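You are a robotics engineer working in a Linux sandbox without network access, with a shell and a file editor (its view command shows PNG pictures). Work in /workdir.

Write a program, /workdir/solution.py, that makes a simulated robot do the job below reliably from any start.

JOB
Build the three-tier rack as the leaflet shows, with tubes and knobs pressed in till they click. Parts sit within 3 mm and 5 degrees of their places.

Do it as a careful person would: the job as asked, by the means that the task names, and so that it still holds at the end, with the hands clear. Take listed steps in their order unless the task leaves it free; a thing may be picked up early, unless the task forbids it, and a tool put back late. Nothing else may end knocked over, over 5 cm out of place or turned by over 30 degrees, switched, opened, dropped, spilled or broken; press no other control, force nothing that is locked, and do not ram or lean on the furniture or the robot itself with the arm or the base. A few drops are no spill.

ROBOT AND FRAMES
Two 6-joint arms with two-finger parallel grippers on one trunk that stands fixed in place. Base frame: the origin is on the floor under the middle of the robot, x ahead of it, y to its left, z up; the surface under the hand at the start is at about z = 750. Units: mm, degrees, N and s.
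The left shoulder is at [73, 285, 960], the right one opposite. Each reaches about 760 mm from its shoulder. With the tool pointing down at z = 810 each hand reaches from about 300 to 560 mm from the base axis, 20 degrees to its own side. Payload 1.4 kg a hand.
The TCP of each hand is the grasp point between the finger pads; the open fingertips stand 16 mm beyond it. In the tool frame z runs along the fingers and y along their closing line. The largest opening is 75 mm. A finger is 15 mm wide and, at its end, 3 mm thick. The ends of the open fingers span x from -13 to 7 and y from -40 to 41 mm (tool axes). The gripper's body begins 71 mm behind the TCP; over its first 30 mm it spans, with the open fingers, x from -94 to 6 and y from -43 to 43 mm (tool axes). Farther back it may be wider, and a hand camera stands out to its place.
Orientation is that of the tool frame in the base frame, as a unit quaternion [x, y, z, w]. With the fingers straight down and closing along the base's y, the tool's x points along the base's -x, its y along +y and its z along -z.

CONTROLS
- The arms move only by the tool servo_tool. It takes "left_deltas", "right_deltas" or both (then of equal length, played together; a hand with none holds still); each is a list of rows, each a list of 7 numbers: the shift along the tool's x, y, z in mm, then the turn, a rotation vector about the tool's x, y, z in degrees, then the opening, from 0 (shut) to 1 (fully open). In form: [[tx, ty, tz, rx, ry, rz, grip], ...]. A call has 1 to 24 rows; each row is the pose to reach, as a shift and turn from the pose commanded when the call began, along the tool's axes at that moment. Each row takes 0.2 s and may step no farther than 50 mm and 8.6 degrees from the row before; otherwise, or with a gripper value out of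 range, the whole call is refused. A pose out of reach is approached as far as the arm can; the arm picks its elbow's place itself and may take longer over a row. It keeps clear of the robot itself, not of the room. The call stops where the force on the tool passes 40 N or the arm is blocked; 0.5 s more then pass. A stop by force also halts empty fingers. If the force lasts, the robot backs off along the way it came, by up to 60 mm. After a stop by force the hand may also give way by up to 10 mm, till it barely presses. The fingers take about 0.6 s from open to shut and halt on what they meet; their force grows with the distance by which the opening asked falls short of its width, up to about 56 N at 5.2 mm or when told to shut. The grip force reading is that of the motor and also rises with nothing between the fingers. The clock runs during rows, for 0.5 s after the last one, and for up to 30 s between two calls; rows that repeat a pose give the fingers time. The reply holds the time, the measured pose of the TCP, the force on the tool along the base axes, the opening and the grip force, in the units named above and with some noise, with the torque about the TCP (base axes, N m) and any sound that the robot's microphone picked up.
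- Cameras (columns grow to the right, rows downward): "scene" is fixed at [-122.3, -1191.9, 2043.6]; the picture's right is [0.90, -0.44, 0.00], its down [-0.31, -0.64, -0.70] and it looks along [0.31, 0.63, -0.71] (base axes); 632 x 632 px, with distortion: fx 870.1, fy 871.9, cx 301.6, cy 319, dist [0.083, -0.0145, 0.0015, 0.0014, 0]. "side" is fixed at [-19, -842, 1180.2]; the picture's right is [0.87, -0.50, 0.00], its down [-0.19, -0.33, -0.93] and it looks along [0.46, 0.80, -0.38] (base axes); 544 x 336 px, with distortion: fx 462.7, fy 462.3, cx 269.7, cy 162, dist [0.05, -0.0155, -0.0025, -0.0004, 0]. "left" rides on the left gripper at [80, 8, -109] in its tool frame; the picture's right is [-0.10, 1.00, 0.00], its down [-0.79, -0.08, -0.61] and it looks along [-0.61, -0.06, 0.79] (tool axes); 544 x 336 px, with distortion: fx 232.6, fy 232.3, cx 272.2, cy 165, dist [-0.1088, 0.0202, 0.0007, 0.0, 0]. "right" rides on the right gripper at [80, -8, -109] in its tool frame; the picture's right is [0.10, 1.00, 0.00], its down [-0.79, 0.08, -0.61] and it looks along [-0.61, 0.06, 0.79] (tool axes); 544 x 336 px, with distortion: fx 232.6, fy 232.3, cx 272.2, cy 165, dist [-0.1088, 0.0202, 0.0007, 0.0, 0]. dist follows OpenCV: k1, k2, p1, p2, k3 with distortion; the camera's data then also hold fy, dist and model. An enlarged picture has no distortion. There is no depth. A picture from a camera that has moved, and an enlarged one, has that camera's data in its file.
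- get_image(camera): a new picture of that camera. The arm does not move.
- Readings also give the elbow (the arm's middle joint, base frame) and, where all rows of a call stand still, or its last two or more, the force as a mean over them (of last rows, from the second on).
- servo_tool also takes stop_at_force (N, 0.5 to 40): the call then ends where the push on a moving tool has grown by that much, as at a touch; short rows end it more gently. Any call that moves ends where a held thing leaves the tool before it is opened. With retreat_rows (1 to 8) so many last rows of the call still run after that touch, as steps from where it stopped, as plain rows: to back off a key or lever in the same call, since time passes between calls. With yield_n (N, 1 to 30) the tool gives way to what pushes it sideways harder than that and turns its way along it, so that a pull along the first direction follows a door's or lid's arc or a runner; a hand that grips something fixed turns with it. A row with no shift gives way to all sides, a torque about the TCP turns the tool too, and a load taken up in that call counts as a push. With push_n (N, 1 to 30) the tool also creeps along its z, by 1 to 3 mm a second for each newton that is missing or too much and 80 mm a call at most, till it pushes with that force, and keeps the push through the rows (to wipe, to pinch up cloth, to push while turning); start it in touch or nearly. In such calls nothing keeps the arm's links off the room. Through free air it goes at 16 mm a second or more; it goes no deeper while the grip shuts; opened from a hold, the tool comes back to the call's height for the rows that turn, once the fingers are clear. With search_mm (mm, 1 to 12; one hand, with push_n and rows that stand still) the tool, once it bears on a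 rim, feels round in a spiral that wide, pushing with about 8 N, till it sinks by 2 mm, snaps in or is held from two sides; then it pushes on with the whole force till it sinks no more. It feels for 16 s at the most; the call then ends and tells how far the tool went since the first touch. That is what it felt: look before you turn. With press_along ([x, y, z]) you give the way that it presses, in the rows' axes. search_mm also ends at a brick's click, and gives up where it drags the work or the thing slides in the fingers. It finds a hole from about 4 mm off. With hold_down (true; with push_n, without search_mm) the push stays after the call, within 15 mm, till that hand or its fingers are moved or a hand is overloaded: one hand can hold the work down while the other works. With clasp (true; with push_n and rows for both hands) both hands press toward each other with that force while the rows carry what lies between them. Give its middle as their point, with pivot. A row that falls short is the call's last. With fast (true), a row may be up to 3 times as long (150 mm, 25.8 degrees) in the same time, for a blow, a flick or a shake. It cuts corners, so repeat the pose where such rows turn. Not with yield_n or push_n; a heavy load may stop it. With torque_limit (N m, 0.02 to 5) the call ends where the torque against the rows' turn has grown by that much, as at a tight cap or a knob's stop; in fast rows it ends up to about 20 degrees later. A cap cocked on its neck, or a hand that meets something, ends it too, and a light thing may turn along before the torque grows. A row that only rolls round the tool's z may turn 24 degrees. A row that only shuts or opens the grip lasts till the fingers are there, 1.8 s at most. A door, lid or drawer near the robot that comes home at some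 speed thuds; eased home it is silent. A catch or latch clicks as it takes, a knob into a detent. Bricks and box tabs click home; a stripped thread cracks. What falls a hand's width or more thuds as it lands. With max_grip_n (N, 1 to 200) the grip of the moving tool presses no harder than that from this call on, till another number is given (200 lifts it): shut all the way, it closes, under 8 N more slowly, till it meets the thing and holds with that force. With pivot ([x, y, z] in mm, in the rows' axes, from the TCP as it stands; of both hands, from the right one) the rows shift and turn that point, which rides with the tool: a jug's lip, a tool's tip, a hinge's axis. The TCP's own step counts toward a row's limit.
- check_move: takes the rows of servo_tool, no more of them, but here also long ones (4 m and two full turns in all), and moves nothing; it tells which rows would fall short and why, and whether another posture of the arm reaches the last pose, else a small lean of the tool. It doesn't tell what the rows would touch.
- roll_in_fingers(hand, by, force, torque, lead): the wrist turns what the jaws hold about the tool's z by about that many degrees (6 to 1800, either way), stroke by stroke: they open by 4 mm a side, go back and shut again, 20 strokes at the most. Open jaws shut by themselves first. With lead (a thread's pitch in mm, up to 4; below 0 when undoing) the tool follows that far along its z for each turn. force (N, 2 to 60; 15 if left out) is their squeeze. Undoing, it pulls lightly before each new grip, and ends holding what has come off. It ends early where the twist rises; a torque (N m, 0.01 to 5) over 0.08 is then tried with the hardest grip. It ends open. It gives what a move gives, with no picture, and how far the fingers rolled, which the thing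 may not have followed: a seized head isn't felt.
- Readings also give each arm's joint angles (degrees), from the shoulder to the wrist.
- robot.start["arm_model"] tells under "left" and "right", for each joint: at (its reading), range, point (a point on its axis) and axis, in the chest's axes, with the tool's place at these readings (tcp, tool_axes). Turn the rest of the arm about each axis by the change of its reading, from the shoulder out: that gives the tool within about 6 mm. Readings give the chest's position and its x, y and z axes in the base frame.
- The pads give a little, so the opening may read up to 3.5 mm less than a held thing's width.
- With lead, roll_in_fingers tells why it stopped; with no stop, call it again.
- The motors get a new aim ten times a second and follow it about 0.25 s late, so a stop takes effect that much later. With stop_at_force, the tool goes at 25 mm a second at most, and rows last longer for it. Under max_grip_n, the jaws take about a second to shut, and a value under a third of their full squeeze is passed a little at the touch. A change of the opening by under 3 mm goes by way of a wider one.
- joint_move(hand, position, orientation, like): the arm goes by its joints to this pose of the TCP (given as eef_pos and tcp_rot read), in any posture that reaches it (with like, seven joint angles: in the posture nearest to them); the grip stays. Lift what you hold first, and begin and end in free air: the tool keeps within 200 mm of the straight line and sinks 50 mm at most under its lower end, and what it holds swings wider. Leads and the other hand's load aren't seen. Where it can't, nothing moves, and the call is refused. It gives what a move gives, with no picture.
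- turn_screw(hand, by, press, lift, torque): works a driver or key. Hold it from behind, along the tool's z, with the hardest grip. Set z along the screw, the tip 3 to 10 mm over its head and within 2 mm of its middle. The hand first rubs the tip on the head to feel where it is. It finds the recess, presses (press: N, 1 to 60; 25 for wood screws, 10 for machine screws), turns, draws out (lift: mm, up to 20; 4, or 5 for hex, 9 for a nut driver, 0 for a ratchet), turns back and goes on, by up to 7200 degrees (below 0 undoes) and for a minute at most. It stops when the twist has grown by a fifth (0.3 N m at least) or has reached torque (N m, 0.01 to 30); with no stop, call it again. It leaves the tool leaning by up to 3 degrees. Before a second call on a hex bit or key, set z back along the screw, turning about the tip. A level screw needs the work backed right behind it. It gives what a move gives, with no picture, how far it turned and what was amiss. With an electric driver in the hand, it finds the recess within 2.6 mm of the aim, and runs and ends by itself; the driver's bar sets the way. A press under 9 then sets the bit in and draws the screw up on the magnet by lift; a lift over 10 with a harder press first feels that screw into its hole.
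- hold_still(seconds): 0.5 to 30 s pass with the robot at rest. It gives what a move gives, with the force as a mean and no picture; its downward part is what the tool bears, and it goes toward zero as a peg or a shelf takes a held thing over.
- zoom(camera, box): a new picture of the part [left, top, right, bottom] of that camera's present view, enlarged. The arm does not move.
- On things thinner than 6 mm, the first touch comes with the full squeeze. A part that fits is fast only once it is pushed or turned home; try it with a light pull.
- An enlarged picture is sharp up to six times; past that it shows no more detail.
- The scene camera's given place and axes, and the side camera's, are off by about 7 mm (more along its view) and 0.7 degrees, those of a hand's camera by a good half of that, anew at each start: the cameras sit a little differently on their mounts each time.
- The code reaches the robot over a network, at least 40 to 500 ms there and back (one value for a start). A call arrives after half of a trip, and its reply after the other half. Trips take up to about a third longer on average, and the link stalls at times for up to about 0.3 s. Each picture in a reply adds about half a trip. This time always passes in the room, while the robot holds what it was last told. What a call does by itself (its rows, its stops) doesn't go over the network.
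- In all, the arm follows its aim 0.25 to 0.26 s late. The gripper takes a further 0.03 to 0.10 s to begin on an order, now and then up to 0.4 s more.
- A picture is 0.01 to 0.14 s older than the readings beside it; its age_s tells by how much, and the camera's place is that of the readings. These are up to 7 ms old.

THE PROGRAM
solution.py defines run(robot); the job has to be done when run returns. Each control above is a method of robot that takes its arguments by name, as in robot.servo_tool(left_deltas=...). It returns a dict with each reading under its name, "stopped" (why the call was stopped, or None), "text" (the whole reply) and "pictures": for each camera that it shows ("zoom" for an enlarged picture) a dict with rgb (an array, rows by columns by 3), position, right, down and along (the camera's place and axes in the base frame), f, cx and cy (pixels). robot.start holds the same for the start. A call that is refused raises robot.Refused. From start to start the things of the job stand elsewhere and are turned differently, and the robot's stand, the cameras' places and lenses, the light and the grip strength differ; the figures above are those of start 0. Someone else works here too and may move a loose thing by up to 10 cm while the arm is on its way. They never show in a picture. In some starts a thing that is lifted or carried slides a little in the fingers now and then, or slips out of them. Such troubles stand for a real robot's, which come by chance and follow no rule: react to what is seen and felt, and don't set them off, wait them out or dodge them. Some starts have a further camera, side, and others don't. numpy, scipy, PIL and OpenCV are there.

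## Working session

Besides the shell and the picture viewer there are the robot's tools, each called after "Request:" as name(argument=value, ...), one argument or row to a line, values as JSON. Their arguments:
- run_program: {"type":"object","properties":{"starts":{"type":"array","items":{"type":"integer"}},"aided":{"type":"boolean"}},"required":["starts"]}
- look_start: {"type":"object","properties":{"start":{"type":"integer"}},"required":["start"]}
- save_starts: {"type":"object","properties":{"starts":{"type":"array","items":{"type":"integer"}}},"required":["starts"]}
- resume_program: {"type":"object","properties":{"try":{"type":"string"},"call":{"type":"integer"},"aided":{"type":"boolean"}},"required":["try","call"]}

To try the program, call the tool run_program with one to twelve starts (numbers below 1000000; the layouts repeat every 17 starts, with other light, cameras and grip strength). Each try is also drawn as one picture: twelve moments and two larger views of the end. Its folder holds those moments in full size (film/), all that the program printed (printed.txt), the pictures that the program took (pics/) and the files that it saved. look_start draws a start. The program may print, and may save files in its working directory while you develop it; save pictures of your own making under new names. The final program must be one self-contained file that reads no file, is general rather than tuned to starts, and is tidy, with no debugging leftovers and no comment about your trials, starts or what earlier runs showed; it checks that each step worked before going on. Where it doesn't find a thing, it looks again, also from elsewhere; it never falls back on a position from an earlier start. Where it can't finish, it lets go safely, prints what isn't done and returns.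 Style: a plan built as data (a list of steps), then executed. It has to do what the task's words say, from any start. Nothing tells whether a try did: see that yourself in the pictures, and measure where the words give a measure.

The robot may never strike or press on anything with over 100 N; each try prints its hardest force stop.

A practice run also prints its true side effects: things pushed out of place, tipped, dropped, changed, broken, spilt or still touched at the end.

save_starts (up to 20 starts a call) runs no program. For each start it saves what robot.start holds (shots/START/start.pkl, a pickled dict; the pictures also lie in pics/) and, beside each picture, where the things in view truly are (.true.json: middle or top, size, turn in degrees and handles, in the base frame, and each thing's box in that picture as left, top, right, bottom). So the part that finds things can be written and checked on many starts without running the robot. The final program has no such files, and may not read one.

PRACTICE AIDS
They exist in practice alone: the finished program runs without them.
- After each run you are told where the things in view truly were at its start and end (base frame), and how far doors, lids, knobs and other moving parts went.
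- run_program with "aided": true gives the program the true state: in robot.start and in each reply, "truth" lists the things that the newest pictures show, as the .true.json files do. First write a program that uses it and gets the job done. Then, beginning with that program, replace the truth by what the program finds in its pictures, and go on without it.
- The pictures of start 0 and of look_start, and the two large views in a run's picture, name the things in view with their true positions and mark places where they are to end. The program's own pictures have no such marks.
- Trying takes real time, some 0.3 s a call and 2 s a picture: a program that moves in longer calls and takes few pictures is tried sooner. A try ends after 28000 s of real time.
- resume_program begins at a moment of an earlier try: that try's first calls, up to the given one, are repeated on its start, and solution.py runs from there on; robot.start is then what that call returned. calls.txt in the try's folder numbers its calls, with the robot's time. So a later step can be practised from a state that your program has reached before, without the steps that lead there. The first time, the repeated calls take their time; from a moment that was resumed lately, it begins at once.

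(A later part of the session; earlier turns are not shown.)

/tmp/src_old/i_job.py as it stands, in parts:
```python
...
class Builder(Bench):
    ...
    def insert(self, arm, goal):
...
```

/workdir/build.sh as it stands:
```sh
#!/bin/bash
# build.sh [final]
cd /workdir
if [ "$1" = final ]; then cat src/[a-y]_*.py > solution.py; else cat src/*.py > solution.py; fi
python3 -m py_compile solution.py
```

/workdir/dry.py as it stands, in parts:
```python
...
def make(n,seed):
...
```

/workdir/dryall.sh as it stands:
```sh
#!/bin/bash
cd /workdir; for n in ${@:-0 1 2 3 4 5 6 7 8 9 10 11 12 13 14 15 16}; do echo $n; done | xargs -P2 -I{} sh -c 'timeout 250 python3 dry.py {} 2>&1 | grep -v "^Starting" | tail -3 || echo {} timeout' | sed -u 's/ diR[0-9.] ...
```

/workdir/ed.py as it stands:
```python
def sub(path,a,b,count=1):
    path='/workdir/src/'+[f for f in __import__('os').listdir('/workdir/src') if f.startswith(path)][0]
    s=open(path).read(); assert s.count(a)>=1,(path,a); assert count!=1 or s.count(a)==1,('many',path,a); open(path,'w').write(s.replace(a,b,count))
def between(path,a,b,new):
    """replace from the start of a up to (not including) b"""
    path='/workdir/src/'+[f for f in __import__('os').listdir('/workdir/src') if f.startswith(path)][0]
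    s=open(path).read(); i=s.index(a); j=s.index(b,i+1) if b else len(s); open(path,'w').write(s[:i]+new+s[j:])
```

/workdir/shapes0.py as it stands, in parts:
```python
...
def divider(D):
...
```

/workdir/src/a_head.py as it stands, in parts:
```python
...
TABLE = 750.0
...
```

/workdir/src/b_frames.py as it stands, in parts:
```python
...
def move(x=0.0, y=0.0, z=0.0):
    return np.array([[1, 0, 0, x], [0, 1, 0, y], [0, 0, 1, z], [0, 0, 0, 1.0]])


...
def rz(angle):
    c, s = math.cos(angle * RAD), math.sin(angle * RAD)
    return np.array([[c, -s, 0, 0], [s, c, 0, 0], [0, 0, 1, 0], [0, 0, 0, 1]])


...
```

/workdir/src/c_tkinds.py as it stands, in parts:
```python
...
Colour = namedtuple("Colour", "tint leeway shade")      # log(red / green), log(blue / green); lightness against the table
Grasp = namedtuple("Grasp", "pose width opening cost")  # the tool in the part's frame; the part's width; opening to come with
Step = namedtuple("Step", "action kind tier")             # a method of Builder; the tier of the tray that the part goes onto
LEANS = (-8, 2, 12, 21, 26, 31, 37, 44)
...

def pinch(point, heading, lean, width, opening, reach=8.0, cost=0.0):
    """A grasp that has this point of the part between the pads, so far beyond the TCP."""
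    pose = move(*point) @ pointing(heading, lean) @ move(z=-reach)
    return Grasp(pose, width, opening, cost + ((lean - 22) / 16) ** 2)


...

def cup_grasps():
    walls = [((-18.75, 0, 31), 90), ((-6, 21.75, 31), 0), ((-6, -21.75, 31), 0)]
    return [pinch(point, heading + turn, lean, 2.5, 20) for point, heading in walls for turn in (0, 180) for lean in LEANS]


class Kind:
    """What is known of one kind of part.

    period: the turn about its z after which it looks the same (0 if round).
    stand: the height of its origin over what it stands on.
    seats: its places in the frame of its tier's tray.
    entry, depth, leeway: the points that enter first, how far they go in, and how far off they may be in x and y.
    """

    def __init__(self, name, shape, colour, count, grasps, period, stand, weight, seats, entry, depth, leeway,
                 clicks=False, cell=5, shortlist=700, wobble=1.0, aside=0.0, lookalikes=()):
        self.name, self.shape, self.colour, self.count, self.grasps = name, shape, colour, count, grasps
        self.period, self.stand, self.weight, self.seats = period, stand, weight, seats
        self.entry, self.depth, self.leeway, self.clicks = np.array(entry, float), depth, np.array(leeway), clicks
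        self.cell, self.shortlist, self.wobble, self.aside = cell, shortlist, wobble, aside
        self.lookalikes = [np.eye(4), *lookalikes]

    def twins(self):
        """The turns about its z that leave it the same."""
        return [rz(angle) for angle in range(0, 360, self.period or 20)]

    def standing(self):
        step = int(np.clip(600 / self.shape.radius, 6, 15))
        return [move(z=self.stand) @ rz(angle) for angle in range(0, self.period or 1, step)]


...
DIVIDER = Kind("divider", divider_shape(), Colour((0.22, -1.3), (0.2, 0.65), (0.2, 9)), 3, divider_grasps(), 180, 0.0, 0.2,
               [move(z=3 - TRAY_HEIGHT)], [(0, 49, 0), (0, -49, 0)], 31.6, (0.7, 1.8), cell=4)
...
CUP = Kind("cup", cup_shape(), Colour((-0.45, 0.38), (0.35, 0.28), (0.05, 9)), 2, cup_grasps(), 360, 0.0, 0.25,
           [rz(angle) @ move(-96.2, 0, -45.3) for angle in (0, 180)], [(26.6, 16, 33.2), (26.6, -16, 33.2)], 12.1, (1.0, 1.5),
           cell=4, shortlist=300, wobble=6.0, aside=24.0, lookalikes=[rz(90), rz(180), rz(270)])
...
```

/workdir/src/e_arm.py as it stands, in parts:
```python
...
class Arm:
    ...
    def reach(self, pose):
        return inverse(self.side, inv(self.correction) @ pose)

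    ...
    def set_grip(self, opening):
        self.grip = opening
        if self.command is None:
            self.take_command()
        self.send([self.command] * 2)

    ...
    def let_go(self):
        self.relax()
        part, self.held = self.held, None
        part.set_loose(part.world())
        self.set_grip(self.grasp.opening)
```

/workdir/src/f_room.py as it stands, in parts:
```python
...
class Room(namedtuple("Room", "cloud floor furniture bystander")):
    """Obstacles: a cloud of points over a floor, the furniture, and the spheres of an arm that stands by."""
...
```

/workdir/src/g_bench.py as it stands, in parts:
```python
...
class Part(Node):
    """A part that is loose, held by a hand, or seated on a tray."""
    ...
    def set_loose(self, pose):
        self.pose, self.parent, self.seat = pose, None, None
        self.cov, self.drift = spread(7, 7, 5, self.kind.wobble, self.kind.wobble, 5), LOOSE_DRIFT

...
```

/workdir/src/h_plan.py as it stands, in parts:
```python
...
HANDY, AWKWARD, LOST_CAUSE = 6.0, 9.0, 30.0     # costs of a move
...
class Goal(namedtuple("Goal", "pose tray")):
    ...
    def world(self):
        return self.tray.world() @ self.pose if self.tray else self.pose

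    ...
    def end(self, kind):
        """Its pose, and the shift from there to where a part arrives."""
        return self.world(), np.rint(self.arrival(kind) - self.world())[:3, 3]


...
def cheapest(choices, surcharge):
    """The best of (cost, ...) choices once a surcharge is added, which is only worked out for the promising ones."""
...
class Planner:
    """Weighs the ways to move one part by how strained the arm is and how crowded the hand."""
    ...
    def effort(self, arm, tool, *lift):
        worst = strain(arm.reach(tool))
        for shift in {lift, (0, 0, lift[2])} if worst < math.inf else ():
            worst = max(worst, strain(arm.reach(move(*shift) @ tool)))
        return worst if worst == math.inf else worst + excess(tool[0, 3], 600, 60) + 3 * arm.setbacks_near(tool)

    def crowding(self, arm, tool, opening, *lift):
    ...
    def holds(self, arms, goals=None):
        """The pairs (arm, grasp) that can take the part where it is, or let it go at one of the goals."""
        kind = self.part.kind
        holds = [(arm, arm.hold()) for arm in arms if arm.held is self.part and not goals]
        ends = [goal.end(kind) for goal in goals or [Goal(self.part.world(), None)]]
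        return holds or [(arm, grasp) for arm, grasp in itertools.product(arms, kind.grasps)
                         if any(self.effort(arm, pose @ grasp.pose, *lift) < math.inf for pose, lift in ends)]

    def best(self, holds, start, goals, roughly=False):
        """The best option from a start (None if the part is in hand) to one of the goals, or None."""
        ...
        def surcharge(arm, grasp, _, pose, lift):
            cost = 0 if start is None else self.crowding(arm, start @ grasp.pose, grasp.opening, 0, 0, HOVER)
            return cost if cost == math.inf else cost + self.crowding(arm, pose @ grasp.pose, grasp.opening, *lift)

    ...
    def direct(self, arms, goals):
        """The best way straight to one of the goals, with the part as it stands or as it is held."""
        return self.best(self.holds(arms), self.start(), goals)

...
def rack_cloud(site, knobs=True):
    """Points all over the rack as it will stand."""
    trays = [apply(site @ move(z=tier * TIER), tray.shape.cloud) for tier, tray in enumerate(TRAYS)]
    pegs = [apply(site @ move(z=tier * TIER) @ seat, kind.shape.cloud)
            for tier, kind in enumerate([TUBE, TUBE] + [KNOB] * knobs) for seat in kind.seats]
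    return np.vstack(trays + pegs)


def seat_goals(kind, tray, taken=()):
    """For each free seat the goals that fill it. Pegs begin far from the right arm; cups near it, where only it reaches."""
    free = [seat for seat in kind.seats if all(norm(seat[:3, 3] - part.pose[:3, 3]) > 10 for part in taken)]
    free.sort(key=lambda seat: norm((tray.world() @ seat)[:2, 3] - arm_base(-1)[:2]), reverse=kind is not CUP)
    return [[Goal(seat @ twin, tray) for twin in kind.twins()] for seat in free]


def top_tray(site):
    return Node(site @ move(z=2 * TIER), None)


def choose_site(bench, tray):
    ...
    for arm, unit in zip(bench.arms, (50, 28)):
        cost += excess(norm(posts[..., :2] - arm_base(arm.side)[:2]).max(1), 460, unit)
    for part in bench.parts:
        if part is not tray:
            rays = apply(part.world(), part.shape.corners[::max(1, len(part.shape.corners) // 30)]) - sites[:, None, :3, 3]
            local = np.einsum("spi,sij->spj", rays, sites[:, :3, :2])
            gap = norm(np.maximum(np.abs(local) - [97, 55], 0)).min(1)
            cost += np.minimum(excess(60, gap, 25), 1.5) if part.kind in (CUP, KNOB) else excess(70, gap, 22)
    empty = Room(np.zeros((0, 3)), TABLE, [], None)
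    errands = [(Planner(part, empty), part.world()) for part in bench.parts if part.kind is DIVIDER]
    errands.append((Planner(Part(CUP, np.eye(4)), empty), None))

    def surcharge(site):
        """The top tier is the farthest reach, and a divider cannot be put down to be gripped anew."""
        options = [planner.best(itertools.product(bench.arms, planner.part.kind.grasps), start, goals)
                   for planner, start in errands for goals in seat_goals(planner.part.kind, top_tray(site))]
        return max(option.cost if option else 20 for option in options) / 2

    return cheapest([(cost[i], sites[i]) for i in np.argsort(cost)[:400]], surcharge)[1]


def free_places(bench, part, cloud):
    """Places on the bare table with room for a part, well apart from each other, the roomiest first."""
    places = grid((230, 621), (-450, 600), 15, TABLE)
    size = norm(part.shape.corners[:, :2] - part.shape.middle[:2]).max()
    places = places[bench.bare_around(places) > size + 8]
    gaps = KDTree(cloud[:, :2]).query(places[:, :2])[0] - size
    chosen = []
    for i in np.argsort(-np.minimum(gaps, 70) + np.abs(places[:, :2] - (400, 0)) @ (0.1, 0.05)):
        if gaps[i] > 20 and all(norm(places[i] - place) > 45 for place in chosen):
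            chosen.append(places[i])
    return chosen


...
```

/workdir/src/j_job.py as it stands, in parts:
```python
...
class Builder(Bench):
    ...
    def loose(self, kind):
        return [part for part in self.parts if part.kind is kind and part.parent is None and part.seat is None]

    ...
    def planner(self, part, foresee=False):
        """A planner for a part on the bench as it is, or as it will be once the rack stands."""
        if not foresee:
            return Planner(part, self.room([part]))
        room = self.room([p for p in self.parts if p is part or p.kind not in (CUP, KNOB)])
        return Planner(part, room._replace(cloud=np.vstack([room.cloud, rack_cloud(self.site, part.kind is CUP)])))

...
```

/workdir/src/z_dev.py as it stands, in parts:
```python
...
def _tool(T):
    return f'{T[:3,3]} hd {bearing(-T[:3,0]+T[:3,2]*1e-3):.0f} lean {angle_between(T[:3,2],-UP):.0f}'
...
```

```bash
cd /workdir && pkill -f dry.py; cat > /tmp/w/t.py <<'E'
import sys;sys.path.insert(0,'/workdir')
from dry import *
for n,site in ((2,move(320,80,796)@rz(150)),(1,move(280,80,796)@rz(150)),(5,move(340,10,796)@rz(135))):
  b=make(n,0);b.site=site;p=b.loose(CUP)[0];pl=b.planner(p,True)
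  for goals in seat_goals(CUP,top_tray(site)):
    pose,lift=goals[0].end(CUP);print('seat',pose[:3,3])
    for a,g in pl.holds(b.arms,goals):
        T=pose@g.pose;print('   ',a.name,S._tool(T),f'grasp {g.cost:.1f} effort {pl.effort(a,T,*lift):.1f} crowd {pl.crowding(a,T,g.opening,*lift):.1f}',a.reach(T))
E
timeout 300 python3 /tmp/w/t.py | cut -c1-170
```

```text
seat [ 236.7  128.1  976.7]
    left [  239.9   151.4  1015.2] hd -30 lean 21 grasp 0.0 effort 0.3 crowd inf [ 40.4 -17.5 111.3  65.5  93.7   9.7]
    left [  239.3   151.7  1014.9] hd -30 lean 26 grasp 0.1 effort 0.1 crowd inf [ 41.2 -22.3 115.5  61.2  94.9  10.1]
    left [  238.8   152.   1014.6] hd -30 lean 31 grasp 0.3 effort 0.1 crowd inf [ 42.1 -27.  119.7  56.9  96.2  10.4]
    left [  238.2   152.3  1014.1] hd -30 lean 37 grasp 0.9 effort 0.1 crowd inf [ 43.4 -32.8 124.9  51.7  98.   10.7]
    left [  237.6   152.7  1013.5] hd -30 lean 44 grasp 1.9 effort 0.2 crowd inf [ 45.1 -39.6 130.9  45.7 100.4  11. ]
    left [  218.1   113.7  1015.2] hd -30 lean 21 grasp 0.0 effort 0.5 crowd inf [ 51.2 -14.7 109.2  65.8  97.5  20. ]
    left [  217.6   114.   1014.9] hd -30 lean 26 grasp 0.1 effort 0.2 crowd inf [ 52.8 -19.1 113.4  61.5  99.8  20.7]
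    left [  217.    114.3  1014.6] hd -30 lean 31 grasp 0.3 effort 0.3 crowd inf [ 54.5 -23.5 117.6  57.3 102.3  21.3]
    left [  216.4   114.7  1014.1] hd -30 lean 37 grasp 0.9 effort 0.5 crowd inf [ 56.8 -28.8 122.6  52.2 105.7  21.9]
    left [  215.8   115.   1013.5] hd -30 lean 44 grasp 1.9 effort 2.0 crowd inf [ 59.8 -34.8 128.6  46.2 110.2  22.4]
    right [  218.4   133.9  1014.6] hd 60 lean 31 grasp 0.3 effort 6.1 crowd 3.7 [ 71.1  24.3  69.7  55.5  95.7   9.5]
    right [  218.    133.3  1014.1] hd 60 lean 37 grasp 0.9 effort 6.8 crowd inf [ 71.6  18.1  80.6  44.8  96.9   9.3]
    right [  217.7   132.7  1013.5] hd 60 lean 44 grasp 1.9 effort 7.6 crowd inf [ 72.2  12.1  91.9  32.7  98.4   8.8]
seat [ 403.3   31.9  976.7]
    left [  394.1    12.1  1014.6] hd -30 lean 31 grasp 0.3 effort 0.0 crowd inf [ 42.1  19.1  76.8  53.6  96.2  10.4]
    left [  393.5    12.5  1014.1] hd -30 lean 37 grasp 0.9 effort 0.1 crowd inf [ 42.6  13.4  86.7  43.6  97.6  10.1]
    left [  392.8    12.8  1013.5] hd -30 lean 44 grasp 1.9 effort 0.1 crowd inf [ 43.3   7.5  97.2  32.1  99.2   9.7]
    left [  415.8    49.8  1014.6] hd -30 lean 31 grasp 0.3 effort 0.0 crowd inf [ 35.7  17.4  79.2  52.5  93.    4.9]
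    left [  415.2    50.1  1014.1] hd -30 lean 37 grasp 0.9 effort 0.0 crowd inf [ 36.   11.7  88.9  42.6  93.6   4.8]
    left [  414.6    50.5  1013.5] hd -30 lean 44 grasp 1.9 effort 0.0 crowd inf [ 36.4   5.8  99.2  31.1  94.4   4.6]
    right [  417.1    18.4  1014.1] hd 60 lean 37 grasp 0.9 effort 0.2 crowd inf [ 38.9  23.3  73.3  48.3  77.5 -17.1]
    right [  416.8    17.7  1013.5] hd 60 lean 44 grasp 1.9 effort 0.3 crowd inf [ 37.9  17.1  85.2  35.9  74.8 -16.3]
seat [ 196.7  128.1  976.7]
    left [  199.9   151.4  1015.2] hd -30 lean 21 grasp 0.0 effort 1.1 crowd inf [ 48.4 -23.5 115.   68.5  96.5  17.2]
    left [  199.3   151.7  1014.9] hd -30 lean 26 grasp 0.1 effort 0.6 crowd inf [ 50.  -28.1 118.6  64.9  98.6  18.1]
    left [  198.8   152.   1014.6] hd -30 lean 31 grasp 0.3 effort 0.4 crowd inf [ 51.9 -32.7 122.2  61.4 101.1  19. ]
    left [  198.2   152.3  1014.1] hd -30 lean 37 grasp 0.9 effort 0.5 crowd inf [ 54.6 -38.3 126.6  57.3 104.5  20.1]
    left [  197.6   152.7  1013.5] hd -30 lean 44 grasp 1.9 effort 3.2 crowd inf [ 58.4 -44.7 131.8  52.6 109.3  21.2]
    left [  178.1   113.7  1015.2] hd -30 lean 21 grasp 0.0 effort 2.1 crowd inf [ 60.  -19.2 112.2  68.6 100.3  28.4]
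    left [  177.6   114.   1014.9] hd -30 lean 26 grasp 0.1 effort 3.0 crowd inf [ 62.4 -23.3 115.7  65.2 103.6  29.7]
    left [  177.    114.3  1014.6] hd -30 lean 31 grasp 0.3 effort 5.2 crowd inf [ 65.  -27.3 119.3  61.8 107.2  30.9]
    left [  176.4   114.7  1014.1] hd -30 lean 37 grasp 0.9 effort 9.8 crowd inf [ 68.5 -32.  123.6  57.9 112.   32.4]
    left [  175.8   115.   1013.5] hd -30 lean 44 grasp 1.9 effort 18.7 crowd inf [ 73.2 -37.2 128.6  53.4 118.4  34. ]
    right [  178.7   134.4  1014.9] hd 60 lean 26 grasp 0.1 effort 11.2 crowd 2.0 [ 75.9  27.2  63.7  63.9  96.9  14.3]
    right [  178.4   133.9  1014.6] hd 60 lean 31 grasp 0.3 effort 11.4 crowd 3.7 [ 76.5  21.6  73.3  55.1  98.4  14.2]
    right [  178.    133.3  1014.1] hd 60 lean 37 grasp 0.9 effort 12.5 crowd inf [  77.2   15.8   83.5   44.9  100.3   13.9]
    right [  177.7   132.7  1013.5] hd 60 lean 44 grasp 1.9 effort 13.9 crowd inf [  78.1   10.    94.2   33.3  102.5   13.2]
seat [ 363.3   31.9  976.7]
    left [  354.6    11.8  1014.9] hd -30 lean 26 grasp 0.1 effort 0.2 crowd inf [ 45.6  17.5  77.5  59.9  96.8  14.1]
    left [  354.1    12.1  1014.6] hd -30 lean 31 grasp 0.3 effort 0.1 crowd inf [ 46.3  12.6  85.2  52.2  98.3  14. ]
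    left [  353.5    12.5  1014.1] hd -30 lean 37 grasp 0.9 effort 0.1 crowd inf [  47.1    7.2   93.9   43.1  100.2   13.8]
    left [  352.8    12.8  1013.5] hd -30 lean 44 grasp 1.9 effort 0.1 crowd inf [  48.1    1.6  103.5   32.4  102.4   13.2]
    left [  376.3    49.5  1014.9] hd -30 lean 26 grasp 0.1 effort 0.0 crowd inf [ 39.1  15.1  80.6  58.6  94.    8.2]
    left [  375.8    49.8  1014.6] hd -30 lean 31 grasp 0.3 effort 0.0 crowd inf [ 39.5  10.2  88.2  51.   94.9   8.2]
    left [  375.2    50.1  1014.1] hd -30 lean 37 grasp 0.9 effort 0.0 crowd inf [ 40.    4.8  96.8  41.9  96.    8. ]
    left [  374.6    50.5  1013.5] hd -30 lean 44 grasp 1.9 effort 0.0 crowd inf [ 40.6  -0.9 106.2  31.2  97.4   7.7]
    right [  377.8    19.5  1014.9] hd 60 lean 26 grasp 0.1 effort 0.8 crowd 2.0 [ 44.   27.3  63.6  64.   83.1 -14.5]
    right [  377.5    19.   1014.6] hd 60 lean 31 grasp 0.3 effort 0.1 crowd 3.7 [ 43.4  21.7  73.2  55.1  81.5 -14.3]
    right [  377.1    18.4  1014.1] hd 60 lean 37 grasp 0.9 effort 0.2 crowd inf [ 42.6  15.9  83.4  45.   79.7 -14. ]
    right [  376.8    17.7  1013.5] hd 60 lean 44 grasp 1.9 effort 0.2 crowd inf [ 41.7  10.   94.1  33.3  77.4 -13.4]
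seat [408.  -58.  976.7]
    left [ 393.   -73.7 1013.5] hd -45 lean 44 grasp 1.9 effort 0.0 crowd inf [ 49.   20.7  80.8  34.6  92.8   2.9]
    left [ 423.7  -43.  1013.5] hd -45 lean 44 grasp 1.9 effort 0.0 crowd inf [43.  20.5 81.  34.5 88.6 -1.5]
    right [ 418.8  -73.8 1014.9] hd 45 lean 26 grasp 0.1 effort 0.1 crowd 2.0 [ 31.2  20.3  73.7  60.7  84.  -12.5]
    right [ 418.4  -74.2 1014.6] hd 45 lean 31 grasp 0.3 effort 0.1 crowd 3.7 [ 30.6  15.2  82.   52.6  82.6 -12.4]
    right [ 417.9  -74.7 1014.1] hd 45 lean 37 grasp 0.9 effort 0.2 crowd inf [ 29.9   9.7  91.1  43.2  81.  -12.2]
    right [ 417.4  -75.2 1013.5] hd 45 lean 44 grasp 1.9 effort 0.2 crowd inf [ 29.    4.  101.   32.1  79.  -11.6]
seat [ 272.    78.   976.7]
    left [  281.9    98.8  1015.5] hd -45 lean 12 grasp 0.4 effort 1.1 crowd inf [42.3  5.  90.4 72.6 89.4 -2.7]
    left [  281.1    99.7  1015.2] hd -45 lean 21 grasp 0.0 effort 0.0 crowd inf [ 42.   -3.7 100.2  62.5  88.9  -2.8]
    left [  280.6   100.1  1014.9] hd -45 lean 26 grasp 0.1 effort 0.0 crowd inf [ 41.8  -8.4 105.6  56.9  88.6  -2.9]
    left [  280.2   100.6  1014.6] hd -45 lean 31 grasp 0.3 effort 0.0 crowd inf [ 41.6 -13.1 110.9  51.2  88.3  -2.9]
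    left [  279.7   101.1  1014.1] hd -45 lean 37 grasp 0.9 effort 0.0 crowd inf [ 41.4 -18.6 117.3  44.4  87.8  -2.9]
    left [  279.2   101.6  1013.5] hd -45 lean 44 grasp 1.9 effort 0.0 crowd inf [ 41.  -24.9 124.7  36.3  87.2  -2.9]
    left [  251.2    68.1  1015.5] hd -45 lean 12 grasp 0.4 effort 1.1 crowd inf [ 50.4   5.2  90.1  72.7  91.1   5.2]
    left [  250.3    68.9  1015.2] hd -45 lean 21 grasp 0.0 effort 0.0 crowd inf [50.9 -3.4 99.9 62.6 92.1  5.5]
    left [  249.9    69.4  1014.9] hd -45 lean 26 grasp 0.1 effort 0.0 crowd inf [ 51.2  -8.1 105.3  56.9  92.7   5.6]
    left [  249.4    69.8  1014.6] hd -45 lean 31 grasp 0.3 effort 0.0 crowd inf [ 51.6 -12.8 110.7  51.3  93.4   5.7]
    left [  248.9    70.3  1014.1] hd -45 lean 37 grasp 0.9 effort 0.0 crowd inf [ 52.1 -18.3 117.   44.4  94.3   5.7]
    left [  248.4    70.8  1013.5] hd -45 lean 44 grasp 1.9 effort 0.0 crowd inf [ 52.8 -24.5 124.4  36.3  95.4   5.6]
    right [  256.2    88.8  1014.9] hd 45 lean 26 grasp 0.1 effort 2.4 crowd 2.0 [ 64.7  23.6  69.   62.8  98.5  17.8]
    right [  255.8    88.4  1014.6] hd 45 lean 31 grasp 0.3 effort 2.6 crowd 3.7 [  65.5   18.4   77.6   54.6  100.4   17.7]
    right [  255.3    87.9  1014.1] hd 45 lean 37 grasp 0.9 effort 3.2 crowd inf [  66.4   12.9   87.1   45.   102.7   17.4]
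    right [  254.8    87.4  1013.5] hd 45 lean 44 grasp 1.9 effort 4.2 crowd inf [  67.6    7.3   97.2   33.8  105.5   16.6]
```

```bash
cd /workdir && python3 - <<'E'
from ed import *
sub('c_tk','''Grasp = namedtuple("Grasp", "pose width opening cost")  # the tool in the part's frame; the part's width; opening to come with''',
'''Grasp = namedtuple("Grasp", "pose width opening release cost")  # the tool in the part's frame; openings to come and go with''')
sub('c_tk','reach=8.0, cost=0.0):','reach=8.0, cost=0.0, release=None):')
sub('c_tk','Grasp(pose, width, opening, cost','Grasp(pose, width, opening, release or opening, cost')
between('c_tk','def cup_grasps','class Kind','''def cup_grasps():
    walls = [((-18.75, 0), 90), ((-9, 21.75), 0), ((-9, -21.75), 0)]
    return [pinch((*point, 36), heading + turn, lean, 2.5, 20, release=12)
            for point, heading in walls for turn in (0, 180) for lean in LEANS]


''')
sub('h_','self.crowding(arm, pose @ grasp.pose, grasp.opening, *lift)','self.crowding(arm, pose @ grasp.pose, grasp.release, *lift)')
sub('e_','''        part.set_loose(part.world())
        self.set_grip(self.grasp.opening)''','''        part.set_loose(part.world())
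        self.set_grip(self.grasp.release)''')
E
./build.sh; sed -i 's/g.opening/g.release/' /tmp/w/t.py; timeout 300 python3 /tmp/w/t.py | cut -c1-100 | grep -v inf
```

```text
seat [ 236.7  128.1  976.7]
    left [  235.    154.2  1018.5] hd -30 lean 44 grasp 1.9 effort 0.2 crowd 5.7 [ 45.4 -40.  129.9 
    left [  213.2   116.5  1018.5] hd -30 lean 44 grasp 1.9 effort 2.4 crowd 5.7 [ 60.3 -35.1 127.5 
    right [  218.4   133.9  1019.6] hd 60 lean 31 grasp 0.3 effort 6.1 crowd 1.9 [ 71.1  24.5  68.2 
    right [  218.    133.3  1019.1] hd 60 lean 37 grasp 0.9 effort 6.8 crowd 2.6 [ 71.6  18.3  79.3 
    right [  217.7   132.7  1018.5] hd 60 lean 44 grasp 1.9 effort 7.6 crowd 6.2 [ 72.2  12.1  90.7 
seat [ 403.3   31.9  976.7]
    right [  417.1    18.4  1019.1] hd 60 lean 37 grasp 0.9 effort 0.2 crowd 3.6 [ 38.9  23.5  71.9 
    right [  416.8    17.7  1018.5] hd 60 lean 44 grasp 1.9 effort 0.3 crowd 6.2 [ 37.9  17.1  84.  
seat [ 196.7  128.1  976.7]
    left [  195.    154.2  1018.5] hd -30 lean 44 grasp 1.9 effort 3.9 crowd 5.7 [ 59.  -44.9 130.6 
    left [  173.2   116.5  1018.5] hd -30 lean 44 grasp 1.9 effort 20.5 crowd 5.7 [ 74.  -37.3 127.4
    right [  178.7   134.4  1019.9] hd 60 lean 26 grasp 0.1 effort 11.8 crowd 0.6 [ 75.9  27.6  62.1
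    right [  178.4   133.9  1019.6] hd 60 lean 31 grasp 0.3 effort 11.4 crowd 1.9 [ 76.5  21.8  71.9
    right [  178.    133.3  1019.1] hd 60 lean 37 grasp 0.9 effort 12.5 crowd 2.6 [  77.2   15.9   8
    right [  177.7   132.7  1018.5] hd 60 lean 44 grasp 1.9 effort 13.9 crowd 6.2 [  78.1   10.    9
seat [ 363.3   31.9  976.7]
    right [  377.8    19.5  1019.9] hd 60 lean 26 grasp 0.1 effort 1.3 crowd 0.6 [ 44.   27.6  61.9 
    right [  377.5    19.   1019.6] hd 60 lean 31 grasp 0.3 effort 0.1 crowd 1.8 [ 43.4  21.9  71.8 
    right [  377.1    18.4  1019.1] hd 60 lean 37 grasp 0.9 effort 0.2 crowd 3.6 [ 42.6  16.   82.2 
    right [  376.8    17.7  1018.5] hd 60 lean 44 grasp 1.9 effort 0.2 crowd 6.2 [ 41.7  10.   93.  
seat [408.  -58.  976.7]
    right [ 418.8  -73.8 1019.9] hd 45 lean 26 grasp 0.1 effort 0.2 crowd 0.6 [ 31.2  20.5  72.2  61
    right [ 418.4  -74.2 1019.6] hd 45 lean 31 grasp 0.3 effort 0.1 crowd 1.8 [ 30.6  15.3  80.6  53
    right [ 417.9  -74.7 1019.1] hd 45 lean 37 grasp 0.9 effort 0.2 crowd 3.6 [ 29.9   9.8  89.9  44
    right [ 417.4  -75.2 1018.5] hd 45 lean 44 grasp 1.9 effort 0.2 crowd 6.2 [ 29.    4.   99.9  33
seat [ 272.    78.   976.7]
    left [  277.1   103.7  1018.5] hd -45 lean 44 grasp 1.9 effort 0.0 crowd 5.7 [ 41.  -25.5 123.9 
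    left [  246.3    72.9  1018.5] hd -45 lean 44 grasp 1.9 effort 0.0 crowd 5.7 [ 52.9 -25.1 123.6 
    right [  256.2    88.8  1019.9] hd 45 lean 26 grasp 0.1 effort 2.7 crowd 0.6 [ 64.7  23.9  67.4 
    right [  255.8    88.4  1019.6] hd 45 lean 31 grasp 0.3 effort 2.6 crowd 1.9 [  65.5   18.6   76
    right [  255.3    87.9  1019.1] hd 45 lean 37 grasp 0.9 effort 3.2 crowd 2.6 [  66.4   13.    85
    right [  254.8    87.4  1018.5] hd 45 lean 44 grasp 1.9 effort 4.2 crowd 6.2 [  67.6    7.3   96
```

```bash
cd /workdir && python3 - <<'E'
from ed import *
sub('c_tk','''            for point, heading in walls for turn in (0, 180) for lean in LEANS]


class Kind''','''            for point, heading in walls for turn in (0, 180) for lean in (*LEANS, 50)]


class Kind''')
sub('c_tk','((-9, 21.75), 0), ((-9, -21.75), 0)','((-11, 21.75), 0), ((-11, -21.75), 0)')
between('h_','    empty = Room(np.zeros','def free_places','''    empty = Room(np.zeros((0, 3)), TABLE, [], None)
    dividers = [Planner(part, empty) for part in bench.parts if part.kind is DIVIDER]

    def surcharge(site):
        """The top tier is the farthest reach, and a divider cannot be put down to be gripped anew."""
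        cup = Planner(Part(CUP, site), empty._replace(cloud=rack_cloud(site)))
        options = [cup.best(cup.holds(bench.arms, goals), None, goals) for goals in seat_goals(CUP, top_tray(site))]
        options += [divider.direct(bench.arms, *seat_goals(DIVIDER, top_tray(site))) for divider in dividers]
        return max(option.cost if option else LOST_CAUSE for option in options) / 2

    return cheapest([(cost[i], sites[i]) for i in np.argsort(cost)[:200]], surcharge)[1]


''')
E
./build.sh; timeout 300 python3 /tmp/w/t.py | cut -c1-100 | grep -v inf | grep -v right; timeout 500 ./dryall.sh 1 2 12 14
```

```text
seat [ 236.7  128.1  976.7]
    left [  234.5   154.5  1019.6] hd -30 lean 31 grasp 0.3 effort 0.1 crowd 5.9 [ 42.4 -27.9 119.  
    left [  233.9   154.8  1019.1] hd -30 lean 37 grasp 0.9 effort 0.1 crowd 5.7 [ 43.8 -33.6 124.  
    left [  233.2   155.2  1018.5] hd -30 lean 44 grasp 1.9 effort 0.2 crowd 5.4 [ 45.6 -40.4 130.  
    left [  232.7   155.5  1017.8] hd -30 lean 50 grasp 3.1 effort 0.3 crowd 6.2 [ 47.5 -46.2 135.1 
    left [  212.7   116.8  1019.6] hd -30 lean 31 grasp 0.3 effort 0.3 crowd 5.9 [ 55.1 -24.3 116.8 
    left [  212.1   117.2  1019.1] hd -30 lean 37 grasp 0.9 effort 0.7 crowd 5.7 [ 57.5 -29.5 121.8 
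    left [  211.5   117.5  1018.5] hd -30 lean 44 grasp 1.9 effort 2.7 crowd 5.4 [ 60.7 -35.5 127.7 
    left [  211.    117.8  1017.8] hd -30 lean 50 grasp 3.1 effort 6.1 crowd 6.2 [ 63.8 -40.5 132.8 
seat [ 403.3   31.9  976.7]
seat [ 196.7  128.1  976.7]
    left [  194.5   154.5  1019.6] hd -30 lean 31 grasp 0.3 effort 0.6 crowd 5.9 [ 52.6 -33.4 121.3 
    left [  193.9   154.8  1019.1] hd -30 lean 37 grasp 0.9 effort 0.9 crowd 5.7 [ 55.4 -38.9 125.6 
    left [  193.2   155.2  1018.5] hd -30 lean 44 grasp 1.9 effort 4.6 crowd 5.4 [ 59.5 -45.3 130.7 
    left [  192.7   155.5  1017.8] hd -30 lean 50 grasp 3.1 effort 12.6 crowd 6.2 [ 63.7 -50.7 135.1
    left [  172.7   116.8  1019.6] hd -30 lean 31 grasp 0.3 effort 6.5 crowd 5.9 [ 65.9 -27.9 118.4 
    left [  172.1   117.2  1019.1] hd -30 lean 37 grasp 0.9 effort 11.8 crowd 5.7 [ 69.6 -32.5 122.6
    left [  171.5   117.5  1018.5] hd -30 lean 44 grasp 1.9 effort 21.8 crowd 5.4 [ 74.5 -37.6 127.5
    left [  171.    117.8  1017.8] hd -30 lean 50 grasp 3.1 effort 34.2 crowd 6.2 [ 79.3 -41.7 131.8
seat [ 363.3   31.9  976.7]
seat [408.  -58.  976.7]
seat [ 272.    78.   976.7]
    left [  276.7   104.1  1019.6] hd -45 lean 31 grasp 0.3 effort 0.0 crowd 5.9 [ 41.6 -14.  110.5 
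    left [  276.2   104.6  1019.1] hd -45 lean 37 grasp 0.9 effort 0.0 crowd 5.7 [ 41.3 -19.6 116.8 
    left [  275.6   105.1  1018.5] hd -45 lean 44 grasp 1.9 effort 0.0 crowd 5.4 [ 40.9 -25.9 124.1 
    left [  275.2   105.5  1017.8] hd -45 lean 50 grasp 3.1 effort 0.0 crowd 4.7 [ 40.6 -31.2 130.4 
    left [  245.9    73.3  1019.6] hd -45 lean 31 grasp 0.3 effort 0.0 crowd 5.9 [ 51.7 -13.7 110.2 
    left [  245.4    73.8  1019.1] hd -45 lean 37 grasp 0.9 effort 0.0 crowd 5.7 [ 52.3 -19.2 116.5 
    left [  244.9    74.4  1018.5] hd -45 lean 44 grasp 1.9 effort 0.0 crowd 5.4 [ 52.9 -25.5 123.9 
    left [  244.5    74.8  1017.8] hd -45 lean 50 grasp 3.1 effort 0.1 crowd 5.2 [ 53.6 -30.8 130.1 
2 ok step 24 86s sim 771s site [ 320.   80.] -30 noview [] knL3.9* grL0.7* cuL6.8* cuL10.9* piL3.1 crL1.4 diR1.2 knR5.6 knR5.5 knR6.3 knL5.9 cuL6.9 cuR10.0 set()
12 ok step 24 44s sim 738s site [ 280.   80.] -30 noview [] grL0.8* cuL3.2* diR0.6 tuL0.1 tuR1.4 tuR0.1 tuR1.7 piL1.5 crL1.2 diR2.3 knL3.0 knL3.3 knR4.2 knL4.9 cuR4.4 cuL7.6 set()
1 ok step 24 134s sim 818s site [ 280.   80.] -30 noview [] cuL3.1* knL4.0* grL1.0* cuL7.7* diR0.6 tuL0.1 tuR1.4 tuR0.1 tuR1.7 piL2.8 crL1.2 diR2.3 knR5.0 knL5.9 knR4.3 knR6.2 cuR4.1 cuL6.9 cuL12.9 {"Trouble('there is no clear way for the left hand') fill_seat|carry_out|run|arrive|travel"}
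14 ok step 24 92s sim 823s site [ 280.   10.] 150 noview [] cuR3.2* knL4.1* grL0.9* cuL3.1* cuR2.6* piL0.6 crL1.3 diR1.9 knR4.1 knR4.1 knR3.7 knL7.5 cuL2.9 cuR1.9 set()
```

```bash
cd /workdir && echo "stop=99" > dev.cfg && ./build.sh
```

```text
(no output)
```

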